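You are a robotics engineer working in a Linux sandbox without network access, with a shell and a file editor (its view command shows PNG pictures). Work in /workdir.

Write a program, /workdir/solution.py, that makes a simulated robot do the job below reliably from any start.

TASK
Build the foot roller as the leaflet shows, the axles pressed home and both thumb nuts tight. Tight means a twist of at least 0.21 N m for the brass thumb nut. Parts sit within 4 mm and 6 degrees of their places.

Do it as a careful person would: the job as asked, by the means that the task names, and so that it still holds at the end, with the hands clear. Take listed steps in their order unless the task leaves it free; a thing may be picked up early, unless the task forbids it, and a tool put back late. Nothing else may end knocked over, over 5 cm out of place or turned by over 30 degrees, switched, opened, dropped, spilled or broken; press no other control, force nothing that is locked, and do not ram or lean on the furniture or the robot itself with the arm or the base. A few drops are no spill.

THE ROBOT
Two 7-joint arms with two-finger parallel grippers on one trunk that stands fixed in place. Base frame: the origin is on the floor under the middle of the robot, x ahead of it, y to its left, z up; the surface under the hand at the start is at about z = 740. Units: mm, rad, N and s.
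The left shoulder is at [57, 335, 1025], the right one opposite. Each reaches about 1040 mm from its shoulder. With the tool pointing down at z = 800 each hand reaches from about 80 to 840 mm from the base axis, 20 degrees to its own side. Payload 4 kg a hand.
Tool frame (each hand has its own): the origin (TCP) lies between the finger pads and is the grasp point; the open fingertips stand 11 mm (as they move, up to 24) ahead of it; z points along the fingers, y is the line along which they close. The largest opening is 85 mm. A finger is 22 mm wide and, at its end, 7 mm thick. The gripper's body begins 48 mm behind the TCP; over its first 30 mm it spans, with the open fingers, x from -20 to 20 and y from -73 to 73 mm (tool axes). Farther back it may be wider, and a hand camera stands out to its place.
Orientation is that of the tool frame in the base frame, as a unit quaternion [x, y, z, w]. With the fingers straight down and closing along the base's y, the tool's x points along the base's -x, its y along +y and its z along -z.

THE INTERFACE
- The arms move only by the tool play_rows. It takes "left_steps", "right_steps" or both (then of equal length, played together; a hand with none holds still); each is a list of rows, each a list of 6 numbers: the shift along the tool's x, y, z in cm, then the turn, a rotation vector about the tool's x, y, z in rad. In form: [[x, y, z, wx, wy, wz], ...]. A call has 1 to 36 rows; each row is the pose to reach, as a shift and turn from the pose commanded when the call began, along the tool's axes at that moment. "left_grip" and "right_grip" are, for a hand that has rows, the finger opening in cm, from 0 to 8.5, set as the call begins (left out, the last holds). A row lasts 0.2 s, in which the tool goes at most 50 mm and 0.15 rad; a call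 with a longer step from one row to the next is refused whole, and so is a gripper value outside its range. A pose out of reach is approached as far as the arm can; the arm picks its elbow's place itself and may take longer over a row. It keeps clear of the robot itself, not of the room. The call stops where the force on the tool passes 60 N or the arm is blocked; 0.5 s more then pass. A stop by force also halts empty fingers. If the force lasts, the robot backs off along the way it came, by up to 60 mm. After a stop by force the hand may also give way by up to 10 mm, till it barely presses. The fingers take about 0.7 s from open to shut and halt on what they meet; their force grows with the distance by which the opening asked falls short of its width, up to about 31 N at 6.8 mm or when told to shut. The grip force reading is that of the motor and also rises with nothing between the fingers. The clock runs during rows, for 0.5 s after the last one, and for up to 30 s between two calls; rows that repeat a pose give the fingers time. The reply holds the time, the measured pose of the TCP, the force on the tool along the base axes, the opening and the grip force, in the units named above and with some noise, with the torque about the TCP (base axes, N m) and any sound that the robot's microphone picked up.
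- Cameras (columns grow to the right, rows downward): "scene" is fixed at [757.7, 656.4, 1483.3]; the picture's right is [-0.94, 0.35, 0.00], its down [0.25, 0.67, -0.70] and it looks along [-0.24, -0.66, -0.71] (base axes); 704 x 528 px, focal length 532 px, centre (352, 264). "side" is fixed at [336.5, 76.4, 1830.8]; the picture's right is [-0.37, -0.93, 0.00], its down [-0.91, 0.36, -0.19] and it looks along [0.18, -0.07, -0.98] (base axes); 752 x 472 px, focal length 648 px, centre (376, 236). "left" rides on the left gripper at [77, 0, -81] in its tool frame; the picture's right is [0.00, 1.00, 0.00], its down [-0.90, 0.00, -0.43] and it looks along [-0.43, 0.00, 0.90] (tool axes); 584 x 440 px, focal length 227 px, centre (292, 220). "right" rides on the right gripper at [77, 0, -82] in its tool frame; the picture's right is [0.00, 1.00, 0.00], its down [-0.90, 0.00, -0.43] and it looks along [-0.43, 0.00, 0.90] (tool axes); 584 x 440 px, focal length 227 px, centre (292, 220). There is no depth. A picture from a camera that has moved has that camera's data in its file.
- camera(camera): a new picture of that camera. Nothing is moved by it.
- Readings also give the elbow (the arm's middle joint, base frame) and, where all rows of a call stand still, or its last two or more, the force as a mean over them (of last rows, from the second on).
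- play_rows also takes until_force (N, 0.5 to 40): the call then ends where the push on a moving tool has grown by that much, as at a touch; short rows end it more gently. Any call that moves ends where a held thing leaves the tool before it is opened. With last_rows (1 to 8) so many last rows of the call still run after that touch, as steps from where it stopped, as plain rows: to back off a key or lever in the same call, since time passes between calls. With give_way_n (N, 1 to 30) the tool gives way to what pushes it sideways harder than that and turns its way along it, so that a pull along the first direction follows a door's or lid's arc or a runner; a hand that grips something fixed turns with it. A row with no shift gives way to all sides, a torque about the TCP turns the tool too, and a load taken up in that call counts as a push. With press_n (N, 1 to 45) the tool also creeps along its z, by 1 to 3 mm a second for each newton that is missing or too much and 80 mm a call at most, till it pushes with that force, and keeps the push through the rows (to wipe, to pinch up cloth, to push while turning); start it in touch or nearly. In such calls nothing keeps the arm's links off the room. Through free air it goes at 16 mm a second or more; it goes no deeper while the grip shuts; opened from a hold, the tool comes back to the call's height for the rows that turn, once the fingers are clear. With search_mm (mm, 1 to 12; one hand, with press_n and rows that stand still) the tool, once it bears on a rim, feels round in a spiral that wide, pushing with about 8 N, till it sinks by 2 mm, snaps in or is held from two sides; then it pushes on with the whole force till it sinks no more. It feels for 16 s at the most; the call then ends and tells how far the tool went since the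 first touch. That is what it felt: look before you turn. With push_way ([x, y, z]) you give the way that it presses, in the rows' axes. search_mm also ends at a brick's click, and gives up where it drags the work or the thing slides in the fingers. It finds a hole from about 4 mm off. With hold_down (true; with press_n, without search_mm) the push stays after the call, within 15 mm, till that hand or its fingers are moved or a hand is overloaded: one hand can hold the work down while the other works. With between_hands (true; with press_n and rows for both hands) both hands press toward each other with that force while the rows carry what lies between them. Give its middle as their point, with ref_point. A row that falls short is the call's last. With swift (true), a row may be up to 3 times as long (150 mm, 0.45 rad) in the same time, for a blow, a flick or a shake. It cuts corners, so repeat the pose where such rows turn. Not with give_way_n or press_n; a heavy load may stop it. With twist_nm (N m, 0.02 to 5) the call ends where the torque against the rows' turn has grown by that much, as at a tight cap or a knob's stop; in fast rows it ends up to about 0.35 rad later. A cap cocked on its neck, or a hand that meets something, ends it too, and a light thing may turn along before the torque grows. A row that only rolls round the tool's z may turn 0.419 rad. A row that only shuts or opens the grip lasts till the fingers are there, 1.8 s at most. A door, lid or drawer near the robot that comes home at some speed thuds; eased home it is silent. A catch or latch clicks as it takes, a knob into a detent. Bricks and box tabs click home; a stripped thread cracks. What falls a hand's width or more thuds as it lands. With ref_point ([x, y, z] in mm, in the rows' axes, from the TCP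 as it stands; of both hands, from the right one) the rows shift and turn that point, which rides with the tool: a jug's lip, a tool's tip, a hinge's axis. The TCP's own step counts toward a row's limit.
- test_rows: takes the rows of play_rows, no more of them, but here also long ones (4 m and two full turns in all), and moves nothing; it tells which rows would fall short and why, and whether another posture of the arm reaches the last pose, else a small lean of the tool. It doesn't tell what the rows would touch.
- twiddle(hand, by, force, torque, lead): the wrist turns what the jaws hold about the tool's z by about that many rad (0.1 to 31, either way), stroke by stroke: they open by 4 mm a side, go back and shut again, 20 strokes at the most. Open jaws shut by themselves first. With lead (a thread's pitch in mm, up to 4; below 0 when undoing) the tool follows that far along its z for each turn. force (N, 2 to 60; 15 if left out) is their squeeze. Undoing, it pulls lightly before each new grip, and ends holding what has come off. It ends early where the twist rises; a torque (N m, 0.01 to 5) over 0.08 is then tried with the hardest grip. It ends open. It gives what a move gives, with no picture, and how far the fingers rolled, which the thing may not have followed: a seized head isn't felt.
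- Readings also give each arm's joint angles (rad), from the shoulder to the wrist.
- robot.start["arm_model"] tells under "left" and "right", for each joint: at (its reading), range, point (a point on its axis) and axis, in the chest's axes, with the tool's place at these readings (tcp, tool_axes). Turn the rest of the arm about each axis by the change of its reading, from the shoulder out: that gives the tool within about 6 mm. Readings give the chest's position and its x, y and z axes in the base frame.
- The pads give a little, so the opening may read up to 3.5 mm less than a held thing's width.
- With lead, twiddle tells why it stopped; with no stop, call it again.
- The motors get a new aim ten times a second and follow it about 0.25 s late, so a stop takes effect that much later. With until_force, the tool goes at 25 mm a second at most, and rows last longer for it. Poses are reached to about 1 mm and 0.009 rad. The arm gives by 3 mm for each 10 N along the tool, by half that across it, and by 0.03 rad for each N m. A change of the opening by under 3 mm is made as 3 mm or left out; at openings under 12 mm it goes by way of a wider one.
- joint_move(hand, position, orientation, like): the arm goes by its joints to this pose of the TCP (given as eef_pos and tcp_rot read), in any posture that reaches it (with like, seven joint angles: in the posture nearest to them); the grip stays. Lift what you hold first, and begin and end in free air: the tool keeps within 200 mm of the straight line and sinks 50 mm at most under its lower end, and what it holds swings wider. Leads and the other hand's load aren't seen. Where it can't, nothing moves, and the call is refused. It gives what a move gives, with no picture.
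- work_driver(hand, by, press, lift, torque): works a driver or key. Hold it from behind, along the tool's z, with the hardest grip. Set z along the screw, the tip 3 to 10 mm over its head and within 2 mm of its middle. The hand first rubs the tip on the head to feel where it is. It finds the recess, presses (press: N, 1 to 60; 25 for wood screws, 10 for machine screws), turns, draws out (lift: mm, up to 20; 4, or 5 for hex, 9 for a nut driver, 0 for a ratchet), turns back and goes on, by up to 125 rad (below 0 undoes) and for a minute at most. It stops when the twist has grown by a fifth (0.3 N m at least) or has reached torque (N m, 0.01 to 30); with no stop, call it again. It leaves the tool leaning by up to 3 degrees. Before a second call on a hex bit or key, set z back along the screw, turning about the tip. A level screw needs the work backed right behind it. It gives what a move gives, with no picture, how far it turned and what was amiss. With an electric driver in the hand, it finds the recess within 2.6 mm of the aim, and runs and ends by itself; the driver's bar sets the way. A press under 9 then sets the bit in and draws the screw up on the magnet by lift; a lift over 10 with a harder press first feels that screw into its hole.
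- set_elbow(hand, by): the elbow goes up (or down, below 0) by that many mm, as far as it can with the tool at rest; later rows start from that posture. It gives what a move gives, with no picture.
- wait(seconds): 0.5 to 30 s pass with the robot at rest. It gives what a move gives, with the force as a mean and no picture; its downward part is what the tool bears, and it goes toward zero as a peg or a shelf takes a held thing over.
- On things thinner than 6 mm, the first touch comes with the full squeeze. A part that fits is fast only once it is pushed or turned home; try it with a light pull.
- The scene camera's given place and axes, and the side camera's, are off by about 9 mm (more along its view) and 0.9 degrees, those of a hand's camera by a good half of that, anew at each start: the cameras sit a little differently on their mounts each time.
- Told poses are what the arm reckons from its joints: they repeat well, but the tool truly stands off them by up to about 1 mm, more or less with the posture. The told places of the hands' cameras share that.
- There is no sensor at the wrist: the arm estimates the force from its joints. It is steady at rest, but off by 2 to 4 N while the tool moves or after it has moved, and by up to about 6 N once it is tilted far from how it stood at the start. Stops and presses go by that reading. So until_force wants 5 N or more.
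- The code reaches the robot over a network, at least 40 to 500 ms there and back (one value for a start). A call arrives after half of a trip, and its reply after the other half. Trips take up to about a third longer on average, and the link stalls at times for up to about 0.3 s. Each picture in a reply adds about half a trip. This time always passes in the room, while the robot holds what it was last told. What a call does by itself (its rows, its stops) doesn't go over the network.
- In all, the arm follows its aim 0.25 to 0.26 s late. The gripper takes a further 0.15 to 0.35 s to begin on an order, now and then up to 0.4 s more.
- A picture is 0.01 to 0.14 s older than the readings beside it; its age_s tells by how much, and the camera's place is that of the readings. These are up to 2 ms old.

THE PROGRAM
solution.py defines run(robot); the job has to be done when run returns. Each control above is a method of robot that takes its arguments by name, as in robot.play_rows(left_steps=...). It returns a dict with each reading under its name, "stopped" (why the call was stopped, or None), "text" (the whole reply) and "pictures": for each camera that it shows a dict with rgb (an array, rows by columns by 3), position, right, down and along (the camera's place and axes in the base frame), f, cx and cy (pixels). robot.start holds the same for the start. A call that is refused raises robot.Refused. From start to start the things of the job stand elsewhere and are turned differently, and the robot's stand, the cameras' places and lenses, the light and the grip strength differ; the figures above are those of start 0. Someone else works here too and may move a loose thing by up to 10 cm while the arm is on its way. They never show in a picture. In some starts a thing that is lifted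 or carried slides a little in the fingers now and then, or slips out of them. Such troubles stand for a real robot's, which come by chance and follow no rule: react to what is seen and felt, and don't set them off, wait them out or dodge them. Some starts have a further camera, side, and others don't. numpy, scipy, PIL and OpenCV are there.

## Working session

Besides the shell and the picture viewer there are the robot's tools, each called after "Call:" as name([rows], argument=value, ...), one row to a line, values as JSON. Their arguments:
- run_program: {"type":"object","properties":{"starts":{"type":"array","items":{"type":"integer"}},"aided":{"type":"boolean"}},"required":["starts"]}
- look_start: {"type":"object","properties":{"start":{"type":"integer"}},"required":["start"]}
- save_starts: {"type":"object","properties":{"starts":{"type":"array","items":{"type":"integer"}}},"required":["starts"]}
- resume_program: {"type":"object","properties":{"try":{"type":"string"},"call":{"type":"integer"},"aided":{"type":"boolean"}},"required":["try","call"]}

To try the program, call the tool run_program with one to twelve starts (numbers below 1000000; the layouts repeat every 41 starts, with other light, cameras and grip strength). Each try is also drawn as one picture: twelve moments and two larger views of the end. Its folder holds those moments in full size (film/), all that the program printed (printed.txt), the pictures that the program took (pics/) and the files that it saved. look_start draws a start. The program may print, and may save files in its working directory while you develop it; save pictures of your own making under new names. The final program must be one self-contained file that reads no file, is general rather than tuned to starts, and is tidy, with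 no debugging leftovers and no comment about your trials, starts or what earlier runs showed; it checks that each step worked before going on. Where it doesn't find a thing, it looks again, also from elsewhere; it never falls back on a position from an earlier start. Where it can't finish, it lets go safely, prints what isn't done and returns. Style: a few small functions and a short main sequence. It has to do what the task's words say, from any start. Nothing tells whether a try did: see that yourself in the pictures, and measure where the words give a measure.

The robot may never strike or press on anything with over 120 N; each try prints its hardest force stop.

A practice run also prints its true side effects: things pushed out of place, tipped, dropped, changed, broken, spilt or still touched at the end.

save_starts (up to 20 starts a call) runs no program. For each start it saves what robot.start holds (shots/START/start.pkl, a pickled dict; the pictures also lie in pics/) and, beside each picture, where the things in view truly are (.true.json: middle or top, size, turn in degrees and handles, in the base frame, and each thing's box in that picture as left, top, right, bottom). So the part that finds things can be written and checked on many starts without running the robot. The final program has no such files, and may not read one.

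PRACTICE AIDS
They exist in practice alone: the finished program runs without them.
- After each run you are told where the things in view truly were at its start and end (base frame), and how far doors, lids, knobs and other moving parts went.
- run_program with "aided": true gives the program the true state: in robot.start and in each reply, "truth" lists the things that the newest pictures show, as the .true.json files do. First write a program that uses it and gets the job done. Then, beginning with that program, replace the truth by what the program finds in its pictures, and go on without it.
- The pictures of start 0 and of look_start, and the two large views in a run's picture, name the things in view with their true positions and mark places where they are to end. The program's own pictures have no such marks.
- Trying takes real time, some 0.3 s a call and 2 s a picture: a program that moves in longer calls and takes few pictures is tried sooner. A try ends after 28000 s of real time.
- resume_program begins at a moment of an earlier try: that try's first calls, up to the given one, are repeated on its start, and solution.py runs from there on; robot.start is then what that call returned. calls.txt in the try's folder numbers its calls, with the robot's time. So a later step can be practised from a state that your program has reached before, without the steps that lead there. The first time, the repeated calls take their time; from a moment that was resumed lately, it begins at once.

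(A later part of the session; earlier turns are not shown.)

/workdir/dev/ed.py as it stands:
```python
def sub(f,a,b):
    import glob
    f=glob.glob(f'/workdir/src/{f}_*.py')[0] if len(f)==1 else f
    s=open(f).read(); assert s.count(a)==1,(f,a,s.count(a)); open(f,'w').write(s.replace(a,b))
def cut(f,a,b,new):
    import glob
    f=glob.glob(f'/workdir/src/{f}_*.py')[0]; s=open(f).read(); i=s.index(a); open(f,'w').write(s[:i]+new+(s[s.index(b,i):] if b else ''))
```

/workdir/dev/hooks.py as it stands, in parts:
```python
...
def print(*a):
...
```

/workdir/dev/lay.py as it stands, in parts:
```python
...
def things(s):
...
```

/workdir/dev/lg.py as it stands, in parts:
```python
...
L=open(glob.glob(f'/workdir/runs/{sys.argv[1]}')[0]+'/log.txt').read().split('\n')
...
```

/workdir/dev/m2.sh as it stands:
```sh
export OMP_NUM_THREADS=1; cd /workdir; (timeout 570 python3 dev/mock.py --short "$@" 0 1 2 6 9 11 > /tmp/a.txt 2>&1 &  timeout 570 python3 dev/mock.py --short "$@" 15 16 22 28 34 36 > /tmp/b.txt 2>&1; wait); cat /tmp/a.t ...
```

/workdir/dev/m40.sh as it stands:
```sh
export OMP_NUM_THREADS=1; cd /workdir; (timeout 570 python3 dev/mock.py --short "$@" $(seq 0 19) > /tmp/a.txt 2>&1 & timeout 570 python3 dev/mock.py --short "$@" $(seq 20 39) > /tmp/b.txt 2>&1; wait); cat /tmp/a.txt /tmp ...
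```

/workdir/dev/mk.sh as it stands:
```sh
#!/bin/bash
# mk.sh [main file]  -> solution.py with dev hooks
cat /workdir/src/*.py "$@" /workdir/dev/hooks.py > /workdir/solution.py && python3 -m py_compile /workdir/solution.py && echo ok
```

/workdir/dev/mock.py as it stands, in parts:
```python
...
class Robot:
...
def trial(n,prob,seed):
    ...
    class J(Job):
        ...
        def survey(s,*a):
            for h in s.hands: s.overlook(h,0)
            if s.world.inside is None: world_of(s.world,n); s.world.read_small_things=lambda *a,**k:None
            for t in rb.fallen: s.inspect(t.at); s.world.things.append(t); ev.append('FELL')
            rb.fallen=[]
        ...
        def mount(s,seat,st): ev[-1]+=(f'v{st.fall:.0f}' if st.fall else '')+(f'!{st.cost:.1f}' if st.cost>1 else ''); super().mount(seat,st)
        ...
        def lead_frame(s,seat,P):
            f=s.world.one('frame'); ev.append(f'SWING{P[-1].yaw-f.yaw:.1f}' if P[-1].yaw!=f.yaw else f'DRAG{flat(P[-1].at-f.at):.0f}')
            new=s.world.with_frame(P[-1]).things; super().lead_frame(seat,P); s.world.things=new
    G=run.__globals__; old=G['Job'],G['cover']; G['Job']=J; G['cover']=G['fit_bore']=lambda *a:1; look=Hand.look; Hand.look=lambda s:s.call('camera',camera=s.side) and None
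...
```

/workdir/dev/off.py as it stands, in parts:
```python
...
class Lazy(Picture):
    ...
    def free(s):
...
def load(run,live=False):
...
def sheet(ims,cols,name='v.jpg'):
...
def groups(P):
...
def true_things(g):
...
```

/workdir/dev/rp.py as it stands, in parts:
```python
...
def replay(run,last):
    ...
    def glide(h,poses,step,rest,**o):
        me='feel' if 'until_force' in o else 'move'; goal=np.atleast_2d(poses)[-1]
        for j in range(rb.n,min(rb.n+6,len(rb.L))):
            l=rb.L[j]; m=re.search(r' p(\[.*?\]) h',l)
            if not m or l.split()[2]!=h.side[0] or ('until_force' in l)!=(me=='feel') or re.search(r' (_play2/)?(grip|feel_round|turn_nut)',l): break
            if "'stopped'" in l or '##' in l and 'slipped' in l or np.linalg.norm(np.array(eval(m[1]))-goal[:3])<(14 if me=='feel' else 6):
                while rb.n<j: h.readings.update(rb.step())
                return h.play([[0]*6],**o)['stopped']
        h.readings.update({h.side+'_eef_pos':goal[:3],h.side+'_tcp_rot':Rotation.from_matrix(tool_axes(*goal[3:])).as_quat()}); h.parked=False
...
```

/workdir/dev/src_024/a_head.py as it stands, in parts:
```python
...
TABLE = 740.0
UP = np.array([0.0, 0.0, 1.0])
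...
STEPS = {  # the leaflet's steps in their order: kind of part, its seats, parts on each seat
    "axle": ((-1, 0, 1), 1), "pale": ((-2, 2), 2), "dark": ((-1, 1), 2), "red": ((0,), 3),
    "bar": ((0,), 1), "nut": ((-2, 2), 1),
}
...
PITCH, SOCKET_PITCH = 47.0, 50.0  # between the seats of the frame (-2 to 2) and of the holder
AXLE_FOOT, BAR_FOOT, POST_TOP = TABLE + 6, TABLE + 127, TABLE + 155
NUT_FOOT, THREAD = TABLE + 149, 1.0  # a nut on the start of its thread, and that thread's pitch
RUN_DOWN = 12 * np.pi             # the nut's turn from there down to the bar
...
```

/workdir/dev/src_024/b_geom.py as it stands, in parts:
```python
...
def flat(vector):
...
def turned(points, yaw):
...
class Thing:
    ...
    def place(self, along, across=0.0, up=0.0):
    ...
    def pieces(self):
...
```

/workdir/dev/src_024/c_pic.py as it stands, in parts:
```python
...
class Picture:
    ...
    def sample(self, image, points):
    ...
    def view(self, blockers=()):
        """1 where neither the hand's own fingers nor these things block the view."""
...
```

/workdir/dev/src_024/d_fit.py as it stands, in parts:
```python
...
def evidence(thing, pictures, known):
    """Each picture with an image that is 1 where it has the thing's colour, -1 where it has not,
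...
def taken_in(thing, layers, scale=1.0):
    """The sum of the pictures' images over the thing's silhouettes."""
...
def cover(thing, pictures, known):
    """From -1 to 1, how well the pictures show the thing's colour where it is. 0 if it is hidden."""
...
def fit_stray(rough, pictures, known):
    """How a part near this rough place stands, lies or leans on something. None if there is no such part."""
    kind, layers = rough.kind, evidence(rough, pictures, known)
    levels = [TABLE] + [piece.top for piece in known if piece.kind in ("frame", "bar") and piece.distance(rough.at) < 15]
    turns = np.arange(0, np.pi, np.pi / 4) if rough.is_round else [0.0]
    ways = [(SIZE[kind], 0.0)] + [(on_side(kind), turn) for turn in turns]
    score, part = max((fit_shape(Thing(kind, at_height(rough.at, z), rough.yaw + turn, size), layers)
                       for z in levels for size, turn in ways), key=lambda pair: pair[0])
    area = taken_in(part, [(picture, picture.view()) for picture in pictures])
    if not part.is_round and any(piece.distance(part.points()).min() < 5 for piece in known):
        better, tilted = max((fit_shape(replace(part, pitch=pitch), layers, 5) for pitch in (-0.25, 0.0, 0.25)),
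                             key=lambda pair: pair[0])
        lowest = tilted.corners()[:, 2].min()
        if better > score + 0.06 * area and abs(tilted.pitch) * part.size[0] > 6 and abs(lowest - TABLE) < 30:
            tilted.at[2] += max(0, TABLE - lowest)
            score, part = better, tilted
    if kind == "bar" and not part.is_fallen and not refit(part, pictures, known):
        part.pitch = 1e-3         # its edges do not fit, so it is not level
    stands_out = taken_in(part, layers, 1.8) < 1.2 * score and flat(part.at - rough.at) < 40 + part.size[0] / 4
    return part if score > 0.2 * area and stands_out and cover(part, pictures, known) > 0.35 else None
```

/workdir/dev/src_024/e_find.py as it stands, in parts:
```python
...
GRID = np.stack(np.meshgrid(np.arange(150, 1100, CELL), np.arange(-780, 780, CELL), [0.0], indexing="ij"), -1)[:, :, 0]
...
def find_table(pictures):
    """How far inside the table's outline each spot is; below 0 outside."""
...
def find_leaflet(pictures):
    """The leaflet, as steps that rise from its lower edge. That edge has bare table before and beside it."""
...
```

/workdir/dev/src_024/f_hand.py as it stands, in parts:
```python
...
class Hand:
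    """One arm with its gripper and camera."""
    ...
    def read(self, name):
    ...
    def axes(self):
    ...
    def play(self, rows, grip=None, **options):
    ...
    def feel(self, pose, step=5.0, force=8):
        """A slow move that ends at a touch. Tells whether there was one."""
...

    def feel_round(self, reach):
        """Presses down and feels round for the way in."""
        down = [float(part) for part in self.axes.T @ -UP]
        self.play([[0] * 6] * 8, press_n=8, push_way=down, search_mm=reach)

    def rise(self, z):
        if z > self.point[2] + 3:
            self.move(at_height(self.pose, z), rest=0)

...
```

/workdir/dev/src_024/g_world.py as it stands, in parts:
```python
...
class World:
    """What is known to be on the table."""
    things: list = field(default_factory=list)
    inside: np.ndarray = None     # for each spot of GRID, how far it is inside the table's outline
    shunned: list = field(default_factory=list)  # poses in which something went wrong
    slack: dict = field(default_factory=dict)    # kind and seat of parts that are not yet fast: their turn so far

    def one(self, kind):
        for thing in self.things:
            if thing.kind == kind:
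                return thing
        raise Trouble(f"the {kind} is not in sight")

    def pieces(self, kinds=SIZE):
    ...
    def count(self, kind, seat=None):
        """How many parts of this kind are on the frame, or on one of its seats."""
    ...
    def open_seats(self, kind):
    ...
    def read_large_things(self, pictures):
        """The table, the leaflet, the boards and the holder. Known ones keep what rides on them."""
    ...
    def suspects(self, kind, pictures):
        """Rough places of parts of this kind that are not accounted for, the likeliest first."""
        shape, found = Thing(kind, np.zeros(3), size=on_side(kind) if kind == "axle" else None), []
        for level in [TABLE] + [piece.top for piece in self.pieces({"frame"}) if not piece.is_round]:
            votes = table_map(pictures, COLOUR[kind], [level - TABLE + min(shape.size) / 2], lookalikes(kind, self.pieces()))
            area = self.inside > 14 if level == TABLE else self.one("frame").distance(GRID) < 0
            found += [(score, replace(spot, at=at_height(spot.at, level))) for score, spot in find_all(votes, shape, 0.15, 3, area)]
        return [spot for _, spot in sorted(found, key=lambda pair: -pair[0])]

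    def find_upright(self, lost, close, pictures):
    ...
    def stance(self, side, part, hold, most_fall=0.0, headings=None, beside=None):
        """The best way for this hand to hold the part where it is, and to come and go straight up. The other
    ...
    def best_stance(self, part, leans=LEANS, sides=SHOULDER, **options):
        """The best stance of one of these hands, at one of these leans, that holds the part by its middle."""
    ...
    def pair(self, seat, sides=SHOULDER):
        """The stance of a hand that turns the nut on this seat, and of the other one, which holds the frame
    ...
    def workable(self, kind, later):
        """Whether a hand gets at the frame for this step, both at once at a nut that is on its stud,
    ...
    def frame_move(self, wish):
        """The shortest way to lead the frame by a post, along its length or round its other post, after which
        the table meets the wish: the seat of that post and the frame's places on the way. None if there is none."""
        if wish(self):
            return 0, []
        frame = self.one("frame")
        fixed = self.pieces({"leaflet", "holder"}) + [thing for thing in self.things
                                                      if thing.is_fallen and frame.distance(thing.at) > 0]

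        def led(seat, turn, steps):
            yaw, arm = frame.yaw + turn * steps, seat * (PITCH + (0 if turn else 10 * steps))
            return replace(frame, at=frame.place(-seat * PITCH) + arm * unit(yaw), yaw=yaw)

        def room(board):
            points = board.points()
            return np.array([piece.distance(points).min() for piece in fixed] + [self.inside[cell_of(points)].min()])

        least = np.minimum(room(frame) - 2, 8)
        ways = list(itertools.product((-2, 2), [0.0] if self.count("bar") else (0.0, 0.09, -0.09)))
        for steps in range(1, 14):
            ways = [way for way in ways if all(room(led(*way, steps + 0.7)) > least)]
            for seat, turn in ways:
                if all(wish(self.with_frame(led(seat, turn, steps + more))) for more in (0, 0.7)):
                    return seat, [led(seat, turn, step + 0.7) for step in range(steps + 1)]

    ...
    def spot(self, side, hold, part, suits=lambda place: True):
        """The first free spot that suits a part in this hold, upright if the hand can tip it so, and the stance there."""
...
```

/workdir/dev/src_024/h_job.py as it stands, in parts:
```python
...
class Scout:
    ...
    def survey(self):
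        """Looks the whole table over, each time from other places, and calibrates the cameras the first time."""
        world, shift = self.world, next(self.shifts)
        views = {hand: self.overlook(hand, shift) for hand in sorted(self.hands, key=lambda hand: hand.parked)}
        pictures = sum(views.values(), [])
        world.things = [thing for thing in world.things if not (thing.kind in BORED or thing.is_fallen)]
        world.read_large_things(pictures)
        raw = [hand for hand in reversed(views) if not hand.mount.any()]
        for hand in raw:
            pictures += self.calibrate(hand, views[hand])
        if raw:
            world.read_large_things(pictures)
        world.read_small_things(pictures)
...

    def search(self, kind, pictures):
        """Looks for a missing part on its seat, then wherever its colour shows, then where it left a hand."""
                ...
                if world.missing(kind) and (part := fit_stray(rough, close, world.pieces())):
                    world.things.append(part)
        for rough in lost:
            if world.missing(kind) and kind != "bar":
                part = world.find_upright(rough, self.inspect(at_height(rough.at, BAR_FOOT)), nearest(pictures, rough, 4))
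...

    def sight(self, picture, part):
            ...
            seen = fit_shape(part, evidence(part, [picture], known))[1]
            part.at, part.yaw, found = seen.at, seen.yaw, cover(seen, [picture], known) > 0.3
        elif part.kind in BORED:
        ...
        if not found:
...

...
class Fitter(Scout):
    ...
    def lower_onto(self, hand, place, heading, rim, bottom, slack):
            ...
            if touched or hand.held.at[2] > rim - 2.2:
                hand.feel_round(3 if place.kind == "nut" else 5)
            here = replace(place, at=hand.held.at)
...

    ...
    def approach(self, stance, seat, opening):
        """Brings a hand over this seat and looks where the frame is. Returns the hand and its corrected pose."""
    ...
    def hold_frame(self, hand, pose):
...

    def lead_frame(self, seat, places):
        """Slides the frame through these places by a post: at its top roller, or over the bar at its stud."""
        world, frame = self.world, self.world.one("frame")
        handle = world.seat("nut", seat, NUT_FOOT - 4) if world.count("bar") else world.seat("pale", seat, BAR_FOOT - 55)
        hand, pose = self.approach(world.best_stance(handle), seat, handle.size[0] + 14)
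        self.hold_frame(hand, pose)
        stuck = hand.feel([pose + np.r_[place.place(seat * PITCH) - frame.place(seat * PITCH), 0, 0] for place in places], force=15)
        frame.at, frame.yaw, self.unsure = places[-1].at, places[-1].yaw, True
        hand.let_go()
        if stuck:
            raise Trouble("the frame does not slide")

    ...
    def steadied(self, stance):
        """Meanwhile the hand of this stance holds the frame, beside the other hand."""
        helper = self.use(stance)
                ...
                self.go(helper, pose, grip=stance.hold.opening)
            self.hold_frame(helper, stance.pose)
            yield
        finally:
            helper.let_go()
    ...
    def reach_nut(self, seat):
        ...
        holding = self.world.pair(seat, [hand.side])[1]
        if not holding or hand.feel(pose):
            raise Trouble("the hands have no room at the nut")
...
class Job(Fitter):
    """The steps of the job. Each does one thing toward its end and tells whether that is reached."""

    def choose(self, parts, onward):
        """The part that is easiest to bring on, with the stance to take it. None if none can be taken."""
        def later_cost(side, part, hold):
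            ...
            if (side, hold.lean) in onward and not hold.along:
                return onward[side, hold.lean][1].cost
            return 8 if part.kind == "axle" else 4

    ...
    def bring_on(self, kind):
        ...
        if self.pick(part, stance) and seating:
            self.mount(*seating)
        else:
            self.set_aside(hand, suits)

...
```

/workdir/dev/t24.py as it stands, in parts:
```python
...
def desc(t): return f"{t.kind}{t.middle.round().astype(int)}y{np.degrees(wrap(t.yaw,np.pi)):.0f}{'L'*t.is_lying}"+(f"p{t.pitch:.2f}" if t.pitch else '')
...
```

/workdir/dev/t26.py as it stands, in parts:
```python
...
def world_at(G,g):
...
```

```bash
cd /workdir && cat > dev/t32.py <<'E'
"""t32.py RUN.. : fit_stray metrics on every inspected suspect, real or not"""
import sys; sys.path.insert(0,'/workdir/dev')
import off
from off import *
import t26
from t24 import desc
for run in sys.argv[1:]:
    try: P,m=load(run,True)
    except Exception as e: continue
    G=groups(P); done=[]
    for k,g in enumerate(G):
        if len(g)!=8: continue
        C=list(itertools.takewhile(lambda q:len(q)==3,G[k+1:]))
        if not C or len(done)>12: continue
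        w,T=t26.world_at(G,g)
        for kind in filter(w.missing,STEPS):
            for i,r in enumerate(w.suspects(kind,g)):
                c=min(C,key=lambda q:flat((q[0].tcp+q[2].tcp)/2-r.at))
                if flat((c[0].tcp+c[2].tcp)/2-r.at)>150 or sum(flat(r.at-d)<12 for d in done)>1: continue
                done.append(r.at)
                ok=off.fit_stray(r,c,w.pieces()); M=t26.M; p=M[0]
                lay=evidence(r,c,w.pieces()); vis=taken_in(p,[(q,abs(im)) for q,im in lay]); sc=taken_in(p,lay)
                err=min([np.linalg.norm(p.middle-t.raw['centre']) for t in true_things(g+c) if t.kind==kind]+[999])
                if err<25 or M[1]>0.04: print(run[1:3],run[9:],g[0].index,kind,f"r{i} {'REAL' if err<25 else 'phan'} {'ok' if ok else 'REJ'} e{err:.0f} a{M[1]:.2f} h{M[2]:.2f} c{M[3]:.2f} v{sc/(vis+1):.2f} n{sc:.0f}",flush=True)
        for q in g+sum(C,[]): q.free()
E
export OMP_NUM_THREADS=1; (timeout 560 python3 dev/t32.py $(ls runs | grep ^024) > /tmp/a.txt 2>&1 & timeout 560 python3 dev/t32.py $(ls runs | grep '^02[12]') > /tmp/b.txt 2>&1; wait); cat /tmp/a.txt /tmp/b.txt | grep -v 'REAL ok' ; echo; cat /tmp/a.txt /tmp/b.txt | grep 'axle.*REAL ok'; cat /tmp/a.txt /tmp/b.txt | grep -c 'REAL ok'
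```

```text
24 27 37 nut r0 phan ok e999 a0.61 h-1.99 c0.79 v0.61 n680
24 27 86 nut r0 phan ok e999 a0.60 h-1.99 c0.77 v0.60 n656
24 77 39 axle r0 REAL REJ e3 a0.16 h-4.20 c0.41 v0.37 n531
24 77 39 nut r0 phan ok e999 a0.61 h-2.05 c0.79 v0.61 n717
24 77 71 axle r0 REAL REJ e3 a0.15 h-4.44 c0.40 v0.36 n509
24 77 95 axle r0 REAL REJ e3 a0.16 h-4.22 c0.42 v0.38 n516
24 77 95 axle r1 phan REJ e751 a1.00 h2.05 c0.98 v1.00 n4279
24 77 95 axle r2 phan REJ e746 a1.00 h1.99 c0.98 v1.00 n4552
24 77 118 nut r0 phan ok e999 a0.59 h-2.12 c0.77 v0.59 n686
21 10 63 dark r3 REAL REJ e21 a0.00 h-140.70 c0.09 v0.13 n25
21 17 0 nut r0 phan ok e999 a0.57 h-2.02 c0.74 v0.57 n473
21 17 24 nut r0 phan ok e999 a0.59 h-1.91 c0.73 v0.58 n475
21 2 196 nut r0 phan ok e999 a0.26 h-1.87 c0.74 v0.73 n331
21 22 45 axle r2 phan REJ e935 a1.00 h2.20 c0.97 v1.00 n3067

24 14 46 axle r0 REAL ok e2 a0.80 h-1.29 c0.96 v0.76 n1819
24 14 46 axle r1 REAL ok e3 a0.94 h-0.24 c0.96 v0.94 n2031
24 14 79 axle r0 REAL ok e2 a0.81 h-1.21 c0.96 v0.78 n1910
24 14 79 axle r1 REAL ok e3 a0.96 h-0.20 c0.97 v0.95 n2122
24 27 21 axle r0 REAL ok e3 a0.75 h-0.42 c0.89 v0.85 n2555
24 27 21 axle r1 REAL ok e1 a0.67 h-1.79 c0.92 v0.69 n2254
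24 27 37 axle r0 REAL ok e0 a0.83 h-1.25 c0.95 v0.83 n2633
24 27 61 axle r0 REAL ok e1 a0.78 h-1.54 c0.94 v0.78 n2220
24 63 21 axle r0 REAL ok e1 a0.61 h-1.54 c0.80 v0.61 n1784
24 77 21 axle r0 REAL ok e1 a0.52 h-2.17 c0.73 v0.54 n1864
24 77 21 axle r1 REAL ok e2 a0.66 h-0.89 c0.73 v0.81 n2379
21 16 21 axle r0 REAL ok e1 a0.77 h-0.80 c0.90 v0.77 n2191
21 16 37 axle r0 REAL ok e1 a0.66 h-1.79 c0.80 v0.66 n1850
21 16 50 axle r0 REAL ok e2 a0.67 h-1.71 c0.82 v0.67 n1940
21 16 76 axle r0 REAL ok e1 a0.60 h-2.35 c0.78 v0.60 n1684
21 16 89 axle r0 REAL ok e2 a0.60 h-2.35 c0.79 v0.60 n1694
21 16 141 axle r0 REAL ok e1 a0.63 h-2.18 c0.81 v0.63 n1784
21 16 154 axle r0 REAL ok e1 a0.62 h-2.21 c0.80 v0.62 n1762
21 16 180 axle r0 REAL ok e1 a0.63 h-2.21 c0.79 v0.63 n1755
21 16 193 axle r0 REAL ok e1 a0.66 h-2.04 c0.83 v0.66 n1846
21 17 24 axle r0 REAL ok e2 a0.67 h-1.59 c0.83 v0.67 n1811
21 17 24 axle r2 REAL ok e18 a0.49 h-0.18 c0.72 v0.76 n1214
21 17 24 axle r3 REAL ok e1 a0.80 h0.08 c0.87 v0.96 n2138
21 17 43 axle r0 REAL ok e1 a0.84 h-1.33 c0.95 v0.84 n2237
21 17 65 axle r0 REAL ok e0 a0.80 h-1.46 c0.94 v0.80 n2119
21 17 81 axle r0 REAL ok e1 a0.82 h-1.42 c0.94 v0.82 n2147
21 22 24 axle r0 REAL ok e4 a0.51 h-0.84 c0.91 v0.82 n1622
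21 22 24 axle r2 REAL ok e2 a0.46 h-2.26 c0.91 v0.69 n1468
21 22 45 axle r0 REAL ok e4 a0.55 h-1.14 c0.90 v0.86 n1666
21 22 64 axle r0 REAL ok e1 a0.74 h-1.38 c0.87 v0.74 n2325
21 22 77 axle r0 REAL ok e1 a0.75 h-1.40 c0.88 v0.75 n2323
21 22 194 axle r0 REAL ok e1 a0.69 h-1.88 c0.85 v0.69 n2066
102
```

```bash
cd /workdir && export OMP_NUM_THREADS=1; timeout 500 python3 dev/t31.py | head -9
```

```text
[array([666,  90, 740]), array([ 801, -567,  740]), array([ 828, -567,  740])]
axle[676  94 745]y14L [ 0.16 -4.2   0.41]
47 [0.3] [0.37]
48 [0.31] [0.23]
49 [0.44] [0.44]
[array([651,  87, 740]), array([1002, -162,  740]), array([1002, -327,  740])]
axle[677  94 745]y14L [ 0.15 -4.44  0.4 ]
79 [0.31] [0.33]
80 [0.29] [0.26]
```

View /workdir/dev/v.jpg

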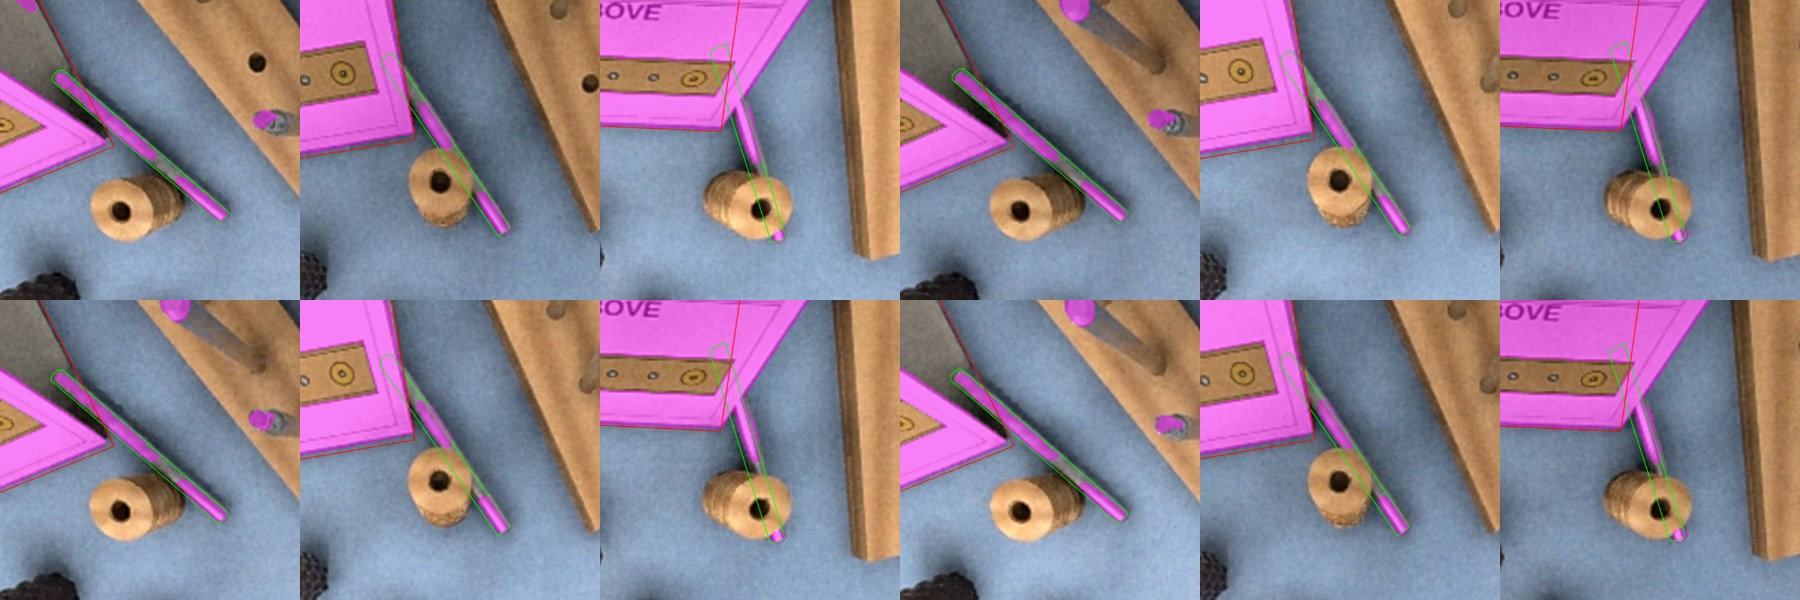

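```bash
cd /workdir && cat > /tmp/e.py <<'E'
import sys; sys.path.insert(0,'/workdir/dev')
from ed import *
# 4 thresholds
sub('d','return part if score > 0.2 * area and stands_out and cover(part, pictures, known) > 0.35 else None',
        'return part if score > 0.09 * area and stands_out and cover(part, pictures, known) > 0.25 else None')
sub('h','cover(seen, [picture], known) > 0.3','cover(seen, [picture], known) > 0.1')
# 3 phantoms
sub('h','''        if raw:
            world.read_large_things(pictures)
''','''        if raw:
            self.world = world = World()
            world.read_large_things(pictures)
''')
sub('g','''    slack: dict = field(default_factory=dict) ''','''    strays: list = field(default_factory=list)   # the places at which missing parts seemed to be
    slack: dict = field(default_factory=dict) ''')
sub('g','''        """Rough places of parts of this kind that are not accounted for, the likeliest first."""''',
'''        """Rough places of parts of this kind that are not accounted for, the likeliest first.
        A place grows less likely each time that it is taken for such a part."""''')
sub('g','''        return [spot for _, spot in sorted(found, key=lambda pair: -pair[0])]
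''','''        found = [(sum(flat(spot.at - old) < 50 for old in self.strays) / 4 - score, spot) for score, spot in found]
        return [spot for _, spot in sorted(found, key=lambda pair: pair[0])]
''')
sub('h','''                    world.things.append(part)
        for rough in lost:''','''                    world.things.append(part)
                    world.strays.append(part.at)
        for rough in lost:''')
# 1 hold down
cut('f','    def feel_round(self, reach):','    def rise(self, z):','''    def press_down(self, force, **options):
        self.play([[0] * 6] * 8, press_n=force, push_way=[float(part) for part in self.axes.T @ -UP], **options)

''')
sub('h','hand.feel_round(3 if place.kind == "nut" else 5)','hand.press_down(8, search_mm=3 if place.kind == "nut" else 5)')
sub('h','''            self.hold_frame(helper, stance.pose)
''','''            self.hold_frame(helper, stance.pose)
            helper.press_down(25, hold_down=True)
''')
sub('h','"""Meanwhile the hand of this stance holds the frame, beside the other hand."""','"""Meanwhile the hand of this stance holds the frame down on the table, beside the other hand."""')
sub('h','''        if not holding or hand.feel(pose):''','''        pose[2] -= THREAD * np.clip(self.world.slack["nut", seat], 0, RUN_DOWN) / (2 * np.pi)
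        if not holding or hand.feel(pose):''')
# 2 lead by bar
cut('h','    def lead_frame(self, seat, places):','        frame.at, frame.yaw, self.unsure = places[-1]','''    def lead_frame(self, seat, places):
        """Slides the frame through these places, by its bar or else by the post on this seat."""
        world, frame = self.world, self.world.one("frame")
        seat = 0 if world.count("bar") else seat
        handle = world.seat("pale", seat, BAR_FOOT - 55) if seat else world.seat("bar", 0)
        hand, pose = self.approach(world.best_stance(handle), seat, handle.size[1] + 14)
        self.hold_frame(hand, pose)
        way = np.array([[*place.place(seat * PITCH), 0 if seat else place.yaw, 0] for place in [frame] + places])
        stuck = hand.feel(pose + way - way[0], force=15)
''')
sub('g','''        ways = list(itertools.product((-2, 2), [0.0] if self.count("bar") else (0.0, 0.09, -0.09)))''','''        ways = list(itertools.product((-2, 2), (0.0, 0.09, -0.09)))''')
E
python3 /tmp/e.py && sed -i 's/feel_round/press_down/g' dev/rp.py && bash dev/mk.sh && cut -c1-150 runs/024_start63/printed.txt
```

```text
ok
[77] PRACTICE DROP axle [ 530. -237.  801.]
[78] Trouble: the axle slipped out of the right hand.
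[186] Trouble: the pale slipped out of the left hand.
[254] PRACTICE DROP pale [597. -99. 816.]
[255] Trouble: the pale slipped out of the left hand.
[540] PRACTICE DROP nut [ 581. -213.  915.]
[541] Trouble: the nut slipped out of the right hand.
[578] Trouble: the nut does not go onto its seat.
[644] Trouble: the fingers have lost the nut.
[683] Trouble: the fingers have lost the nut.
[728] proud 1.1 {('nut', -2): 74.0}
[760] Trouble: the frame is out of reach.
[780] Trouble: the frame is out of reach.
[798] Trouble: the frame is out of reach.
[816] Trouble: the frame is out of reach.
[834] Trouble: the frame is out of reach.
[853] Trouble: the frame is out of reach.
[873] Trouble: the frame is out of reach.
[881] CUT OFF
```

```bash
cd /workdir && python3 dev/ev.py 024_start10 625 882 | cut -c1-170; python3 dev/tr.py 024_start10 bar 600
```

```text
640 #192 r pick p[393 57 762] h1.66 l0.00 o52.1 
643 #193 r go/travel/mount p[445 10 825] h1.16 l0.00 o38.9 ## Trouble: the bar slipped out of the right hand.
677 #206 r pick p[418 34 763] h1.43 l0.00 o52.1 
681 #208 ## Trouble: the bar has shifted in the fingers.
687 #208 r let_go/put_down/set_aside/unload p[678 -59 762] h-0.46 l-0.00 o64.8 
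723 #221 r pick p[679 -59 762] h-0.46 l0.00 o52.1 
725 #222 r rise/go/travel p[679 -58 882] h-0.46 l0.00 o38.9 ## Trouble: the bar slipped out of the right hand.
759 #235 r pick p[676 -60 762] h-0.47 l0.00 o52.1 
764 #237 ## Trouble: the bar has shifted in the fingers.
770 #237 r let_go/put_down/set_aside/unload p[677 -60 769] h-0.47 l-0.00 o64.8 
797 #247 l pick p[674 -60 764] h-0.47 l0.29 o52.1 
804 #248 l let_go/put_down/set_aside p[675 -58 764] h-0.47 l0.30 o64.8 
811 #250 l pick p[676 -60 764] h-0.47 l0.30 o52.1 
818 #251 l let_go/put_down/set_aside p[677 -59 767] h-0.47 l0.30 o64.8 
825 #253 l pick p[677 -58 765] h-0.47 l0.30 o52.1 
832 #254 l let_go/put_down/set_aside p[676 -58 765] h-0.47 l0.30 o64.8 
839 #256 l pick p[675 -59 765] h-0.47 l0.30 o52.1 
846 #257 l let_go/put_down/set_aside p[676 -59 764] h-0.47 l0.30 o64.8 
853 #259 l pick p[677 -59 765] h-0.46 l0.30 o52.1 
860 #260 l let_go/put_down/set_aside p[676 -59 771] h-0.47 l0.30 o64.8 
867 #262 l pick p[676 -60 765] h-0.47 l0.29 o52.1 
869 #263 l rise/go/travel p[676 -59 873] h-0.47 l0.30 o16.3 ## Trouble: the bar slipped out of the left hand.
882 #268 ## CUT OFF
#194 c646 look_from 419 34 748 0 -97 | #208 c681 mount 614 -145 924 1 -27 | #209 c690 look_from 679 -59 748 0 153 | #237 c764 mount 614 -145 916 0 -27 | #264 c872 look_from 685 -60 748 0 147 | 
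```

```bash
cd /workdir && cat > dev/t33.py <<'E'
import glob,re,collections
tot=collections.Counter()
for d in sorted(glob.glob('/workdir/runs/02[0-9]_*')):
    try: L=open(d+'/log.txt').read().split('\n')
    except: continue
    sl=[];sd=[];n=0
    for i,l in enumerate(L):
        m=re.search(r'the (\w+) slipped out',l)
        if m and 'PRACTICE' not in L[i-1]: sl.append(m[1]+('^' if 'rise' in l else ''))
        m=re.search(r'SL (\w+) carried=True (\S+) dz(\S+)',l)
        if m:
            n+=1
            if float(m[2])>1.2 or abs(float(m[3]))>1.7: sd.append(f'{m[1]}{m[2] if float(m[2]) else ""}/{m[3]}')
    print(d[14:],n,sl,sd)
E
python3 dev/t33.py | tr -d "'"; python3 dev/lg.py 024_start10 677 682 200;  python3 dev/lg.py 024_start10 759 765 200
```

```text
020_start1 17 [] []
020_start13 17 [] []
020_start28 17 [] [darkinf/0.0]
020_start38 17 [] []
021_start10 10 [dark] []
021_start16 2 [] []
021_start17 2 [] []
021_start2 17 [red, red] [pale/-2.0, darkinf/0.0, darkinf/0.0, darkinf/0.0]
021_start22 2 [] []
021_start24 2 [axle^, axle^] []
021_start27 2 [] []
021_start29 6 [pale^, pale^, pale^] []
021_start30 2 [axle^] []
021_start31 17 [] [redinf/0.0, red/-4.0]
021_start37 17 [] []
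021_start9 2 [] []
022_start10 17 [nut^, nut, nut^] [dark/-2.0, red/-3.6]
022_start14 9 [dark^, dark, dark^] []
022_start16 17 [pale^, dark, red^] []
022_start17 17 [] []
022_start18 16 [] []
022_start19 18 [pale, red] [barinf/0.0]
022_start22 15 [axle, red^] [darkinf/0.0]
022_start24 17 [nut^] [pale/-6.0, barinf/0.0]
022_start27 17 [] []
022_start29 17 [dark^, red^] []
022_start30 17 [pale, red] [darkinf/0.0]
022_start9 18 [] [pale/-3.2, barinf/0.0]
024_start10 16 [pale^, pale, dark^, bar, bar^, bar^] [barinf/0.0, barinf/0.0]
024_start14 2 [axle] []
024_start18 17 [] []
024_start27 17 [] []
024_start42 17 [] []
024_start43 17 [pale^] [darkinf/0.0, darkinf/0.0]
024_start47 17 [pale^, dark^, dark] []
024_start56 17 [] []
024_start63 18 [pale] [pale/-2.0, redinf/0.0]
024_start69 17 [] [darkinf/0.0]
024_start72 17 [] [redinf/0.0, red/-4.0]
024_start77 2 [axle] []
677 t1232.8 r grip/pick {'right_grip': 0.0} p[418.7, 34.0, 763.4] h1.436 l0.003 F[-0.2, 2.0, -1.4] o52.1 g19.7 q[1.1, 0.9, 0.5, 1.6, -0.5, 0.8, 1.1]
678 look #207 SL bar carried=False 0.14 dz-0.0
679 t1234.9 r rise/go/travel p[418.5, 33.9, 824.9] h1.438 l0.003 F[-2.0, -0.2, -2.3] o52.1 g19.4 q[1.1, 0.8, 0.6, 1.6, -0.5, 0.9, 1.0]
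680 t1238.2 r g/mount p[614.3, -144.3, 939.6] h2.675 l-0.008 F[0.7, 1.6, -1.6] o52.1 g19.6 q[0.5, 0.7, 0.3, 1.1, -0.2, 1.3, 2.5]
681 look #208 SL bar carried=True inf dz0.0  ## Trouble: the bar has shifted in the fingers.
682 t1243.8 r g/put_down p[669.2, -71.3, 937.6] h-0.028 l-0.008 F[-0.7, 0.6, -3.1] o52.1 g20.0 q[0.6, 1.0, 0.8, 0.6, -0.7, 1.6, -0.2]
759 t1384.0 r grip/pick {'right_grip': 0.0} p[676.5, -60.3, 762.4] h-0.471 l0.001 F[-2.4, -1.1, 0.6] o52.1 g19.1 q[0.7, 1.2, 0.9, 0.9, -0.8, 1.3, -0.5]
760 look #236 SL bar carried=False 0.21 dz-0.0
761 t1386.1 r rise/go/travel p[676.3, -60.8, 867.0] h-0.468 l0.002 F[1.4, -1.5, -2.1] o52.1 g19.8 q[0.7, 1.1, 0.9, 0.7, -0.8, 1.5, -0.6]
762 t1391.0 r g/mount p[625.9, -130.6, 937.9] h2.133 l0.006 F[-2.5, -0.5, 0.1] o52.1 g19.3 q[0.6, 0.8, 0.5, 1.1, -0.4, 1.4, 2.0]
763 t1392.9 r g/mount p[613.9, -144.9, 937.1] h2.671 l-0.003 F[-0.7, 0.9, -0.9] o52.1 g19.6 q[0.5, 0.8, 0.4, 1.1, -0.3, 1.3, 2.5]
764 look #237 SL bar carried=True inf dz0.0  ## Trouble: the bar has shifted in the fingers.
765 t1398.5 r g/put_down p[669.1, -71.3, 937.5] h-0.026 l-0.006 F[0.2, -0.8, -2.2] o52.1 g19.9 q[0.6, 1.0, 0.9, 0.7, -0.7, 1.6, -0.2]
```

```bash
cd /workdir && cat > /tmp/e.py <<'E'
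import sys; sys.path.insert(0,'/workdir/dev')
from ed import *
sub('h','''                return onward[side, hold.lean][1].cost
''','''                return onward[side, hold.lean][1].cost - 3 * self.detours
''')
sub('h','''    """The steps of the job. Each does one thing toward its end and tells whether that is reached."""
''','''    """The steps of the job. Each does one thing toward its end and tells whether that is reached."""

    detours = 0                   # how many parts were set down since one was brought to its seat
''')
sub('h','''            self.mount(*seating)
        else:
''','''            self.detours = 0
            self.mount(*seating)
        else:
            self.detours += 1
''')
sub('/workdir/dev/mock.py',"super().lead_frame(seat,P)","rb.width=50; super().lead_frame(seat,P)")
sub('/workdir/dev/mock.py',"if s.world.inside is None: world_of","if s.world.inside is None:  world_of")
E
python3 /tmp/e.py && bash dev/mk.sh && time bash dev/m40.sh
```

```text
ok
0  |1 la~0.75!2.2 DRAG134 SWING0.2 DOWNn Tl(0.75,2.8) DOWNn Tl(0.75,5.6)  |2 DOWNn DRAG74 SWING0.2 Tr(0.75,3.0) rn?3.1 Tr(0.75,3.0)  |3 DOWNn  |4 DOWNn  |5 DOWNn  |6 DOWNn ln?3.0  |7  |8 rn?3.1  |9 DRAG114  |10 SWING-0.2 Tr(0.75,1.4) Tl(-0.3,1.9)  |11 Tl(-0.3,1.0)  |12 DOWNn  |13 DRAG34 rn?3.1  |14 rn?3.0  |15 DOWNb rn?3.0  |16 DRAG34 Tr(-0.3,1.6) DOWNn  |17 DOWNb SWING0.2  |18  |19  |20 ln?3.0  |21 Tr(-0.3,1.1)  |22 SWING0.2 Tr(0.6,1.5) DOWNn Tr(0.6,2.8)  |23 DOWNn  |24 DRAG34 Tr(0.6,1.6) Tr(0.75,3.1)  |25 DOWNn  |26 DOWNn DOWNn  |27 DRAG34 rn?3.1 Tl(-0.3,2.2) rn?3.1 Tr(-0.3,1.0)  |28 rp~0.75v18!1.3 DOWNd DRAG154 SWING0.6  |29 ra~0.3!1.2 DOWNb DRAG174 Tl(0.45,2.4) DOWNn Tl(0.6,1.5)  |30 DOWNn DOWNn DRAG254 Tr(0.6,1.5) Tr(0.75,3.2)  |31 ra~0.45!1.4 DOWNb DRAG154 Tl(0.75,3.2) DOWNn Tl(0.6,1.5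)  |32  |33  |34 DOWNb  |35 DOWNn  |36 lp~0.6v37!1.2 DOWNp lp~0.6!1.0 DOWNb DRAG174 Tr(-0.3,1.9) Tl(-0.45,1.4)  |37 SWING0.5 Tr(-0.3,0.8) DOWNn ln?3.1  |38 rb~-0.3?2.9 DOWNb DOWNn  |39  |
real	5m17.523s
user	10m29.332s
sys	0m0.185s
```

```bash
cd /workdir && cat > /tmp/e.py <<'E'
import sys; sys.path.insert(0,'/workdir/dev')
from ed import *
sub('h','.cost - 3 * self.detours','.cost - 9 * (self.detours // 3)')
E
python3 /tmp/e.py && bash dev/mk.sh && time bash dev/m2.sh -d 0.12 | cut -c1-420
```

```text
ok
0 cpu20 sim1195 n373 ra_ UPa DOWNd lp_ UPp Tr(-0.45,0.6) Tl(-0.45,0.6)  
1 cpu19 sim1462 n469 la~0.75!2.2 DOWNn SWING-0.2 ld_~0.75E DOWNd ld_ UPd lr_ UPr DRAG134 SWING0.4 DOWNn Tl(0.75,2.9) DOWNn ln?3.1 Tl(0.75,3.0)  
2 cpu20 sim1203 n376 lp_ UPp DOWNn DRAG74 SWING0.2 Tr(0.75,3.0) rn?3.1 Tr(0.75,3.0)  
6 cpu34 sim1253 n396 ld_ UPd DOWNn SWING0.2 Tr(-0.45,0.5) DOWNn Tl(-0.45,0.5)  
9 cpu20 sim1140 n345 rd~0.6v40!1.1 rd_ UPd DRAG114 Tr(-0.45,0.5) Tl(-0.45,0.5)  
11 cpu22 sim1099 n327 lp_ UPp Tr(-0.45,0.5) Tl(-0.3,1.0)  
15 cpu24 sim1315 n420 DOWNb la_~-0.3?2.3 DOWNa la_ UPa lp_ UPp ld_ UPd Tr(-0.45,0.5) rn?3.0 Tl(-0.45,0.6)  
16 cpu15 sim1186 n361 la_?1.4 UPa DRAG34 Tr(-0.3,1.6) DOWNn Tl(-0.45,0.6)  
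22 cpu21 sim1470 n477 ra_?2.7 DOWNa ra_ UPa lp_ UPp rp_ UPp rp_ UPp SWING0.2 Tr(0.6,1.5) DOWNn Tr(0.6,2.8)  
28 cpu32 sim1450 n469 lp~0.75v67!1.6 lp_?1.4 UPp rd_~-0.3E DOWNd ld~0.45v56!1.1 ld_ UPd rr_ UPr DRAG154 SWING0.6 Tr(-0.45,0.6) Tl(-0.45,0.6)  
34 cpu20 sim1327 n427 DOWNb rb?4.2 DOWNb rp_~-0.3X?2.9 DOWNp rp_~-0.6?1.4 UPp rd_ UPd Tr(-0.45,0.6) Tl(-0.45,0.5)  
36 cpu16 sim1119 n341 lp~0.6v37!1.2 DOWNp lp~0.6!1.0 DOWNb DRAG174 Tr(-0.3,1.9) Tl(-0.45,1.4)  
real	2m15.403s
user	4m21.570s
sys	0m0.186s
```

```bash
cd /workdir && cat > dev/t34.py <<'E'
import sys; sys.path.insert(0,'/workdir/dev')
from off import *
import t26,time
from t24 import desc
P,m=load('024_start63',True); G=groups(P); g=[g for g in G if len(g)==8][-2]
w,T=t26.world_at(G,g); print([desc(t) for t in w.things],w.open_seats('nut'))
for hands in (2,1,0):
    t=time.time(); mv=w.frame_move(lambda then: then.workable('nut',hands)); print(hands,mv and (mv[0],len(mv[1]),[desc(p) for p in mv[1][-1:]]),round(time.time()-t))
print(w.best_stance(w.seat('bar',0)).pose)
P,m=load('024_start14',True); G=groups(P); g=[g for g in G if len(g)==8][1]
w=World(); w.read_large_things(P[:16]); print(desc(w.one('leaflet')))
w2=World(); w2.read_large_things(P[:8]); print(desc(w2.one('leaflet')), (w.inside>0).sum(), (w2.inside>0).sum())
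for d in sorted(glob.glob('/workdir/runs/02[124]_*'))[::2]:
    P,m=load(d[14:],True); a=find_leaflet(P[:16]); b=find_leaflet(P[:8]); i,j=find_table(P[:16]),find_table(P[:8])
    print(d[23:],turned(a[0].at-b[0].at,-a[0].yaw)[:2].round(),round(a[0].yaw-b[0].yaw,2),int(np.abs(i-j)[abs(j)<20].max()),end=' | ')
E
OMP_NUM_THREADS=1 python3 dev/t34.py
```

```text
['leaflet[923 215 742]y87', 'frame[ 513 -210  749]y-17', 'holder[ 678 -264  744]y88'] [-2, 2]
2 (2, 3, ['frame[ 509 -233  749]y-3']) 2
1 (0, 0, []) 0
0 (0, 0, []) 0
[ 512.81 -210.21  889.59   -0.3     0.  ]
leaflet[922  73 742]y80
leaflet[922  76 742]y80 88324 88388
10 [0. 1.] 0.04 6 | 17 [0. 0.] 0.0 6 | 22 [0. 0.] 0.0 92 | 27 [0. 1.] 0.04 6 | 30 [0. 0.] 0.0 6 | 37 [1. 3.] 0.0 6 | 10 [3. 2.] 0.04 6 | 16 [-3.  0.] 0.0 41 | 18 [0. 0.] 0.0 7 | 22 [0. 0.] 0.0 92 | 27 [-2.  0.] 0.04 6 | 30 [0. 0.] 0.0 6 | 10 [3. 2.] 0.04 6 | 18 [0. 0.] 0.0 9 | 42 [0. 0.] 0.0 30 | 47 [0. 0.] 0.0 6 | 63 [-3. -0.] 0.0 26 | 72 [0. 0.] 0.0 6 | 
```

```bash
cd /workdir && cat > dev/t35.py <<'E'
import sys; sys.path.insert(0,'/workdir/dev')
from off import *
ims=[]
for r in ('022_start22','022_start16','024_start42'):
    P,m=load(r,True); tot=0;wt=1e-3
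    for p in P[:16]:
        pl=GRID+TABLE*UP; v=p.sample(p.view(),pl)*(400**2/((pl-p.told_origin)**2).sum(-1))**4
        tot=tot+v[...,None]*p.sample(p.rgb,pl); wt=wt+v
    im=np.ascontiguousarray(np.clip(1.3*tot/wt[...,None],0,255).astype(np.uint8)[...,::-1])
    for n,c in((8,(0,255,0)),(16,(0,0,255))): im[abs(find_table(P[:n]))<4]=c
    ims.append(im[::-1,::-1])
sheet(ims,3)
E
OMP_NUM_THREADS=1 python3 dev/t35.py
```

```text
(no output)
```

View /workdir/dev/v.jpg

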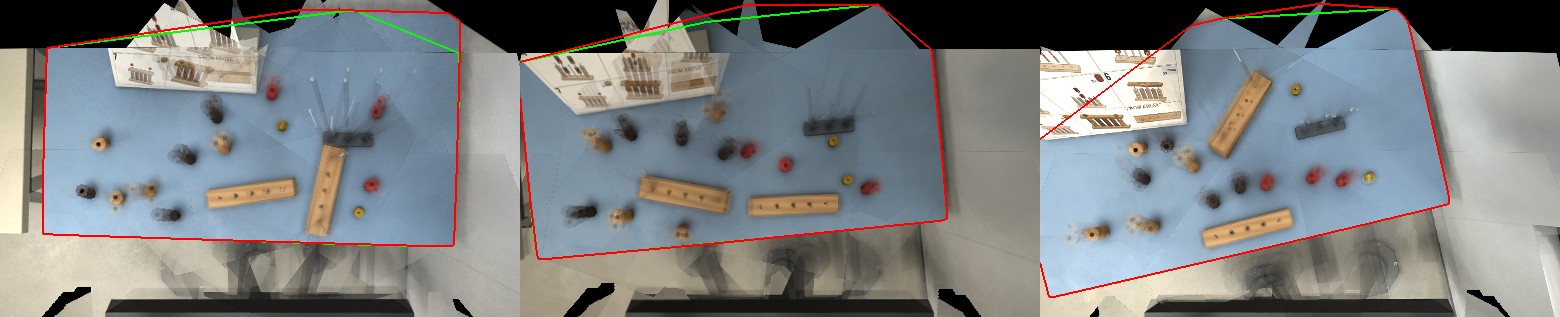

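```bash
cd /workdir && cat > dev/cutoff.py <<'E'

# ======== practice only: ends a long try
_play=Hand.play
def _play2(self,rows,grip=None,**o):
    if _N[0]>860: raise KeyboardInterrupt
    return _play(self,rows,grip,**o)
Hand.play=_play2
E
bash dev/mk.sh dev/cutoff.py && rm -rf dev/src_025 && cp -r src dev/src_025
```

```text
ok
```

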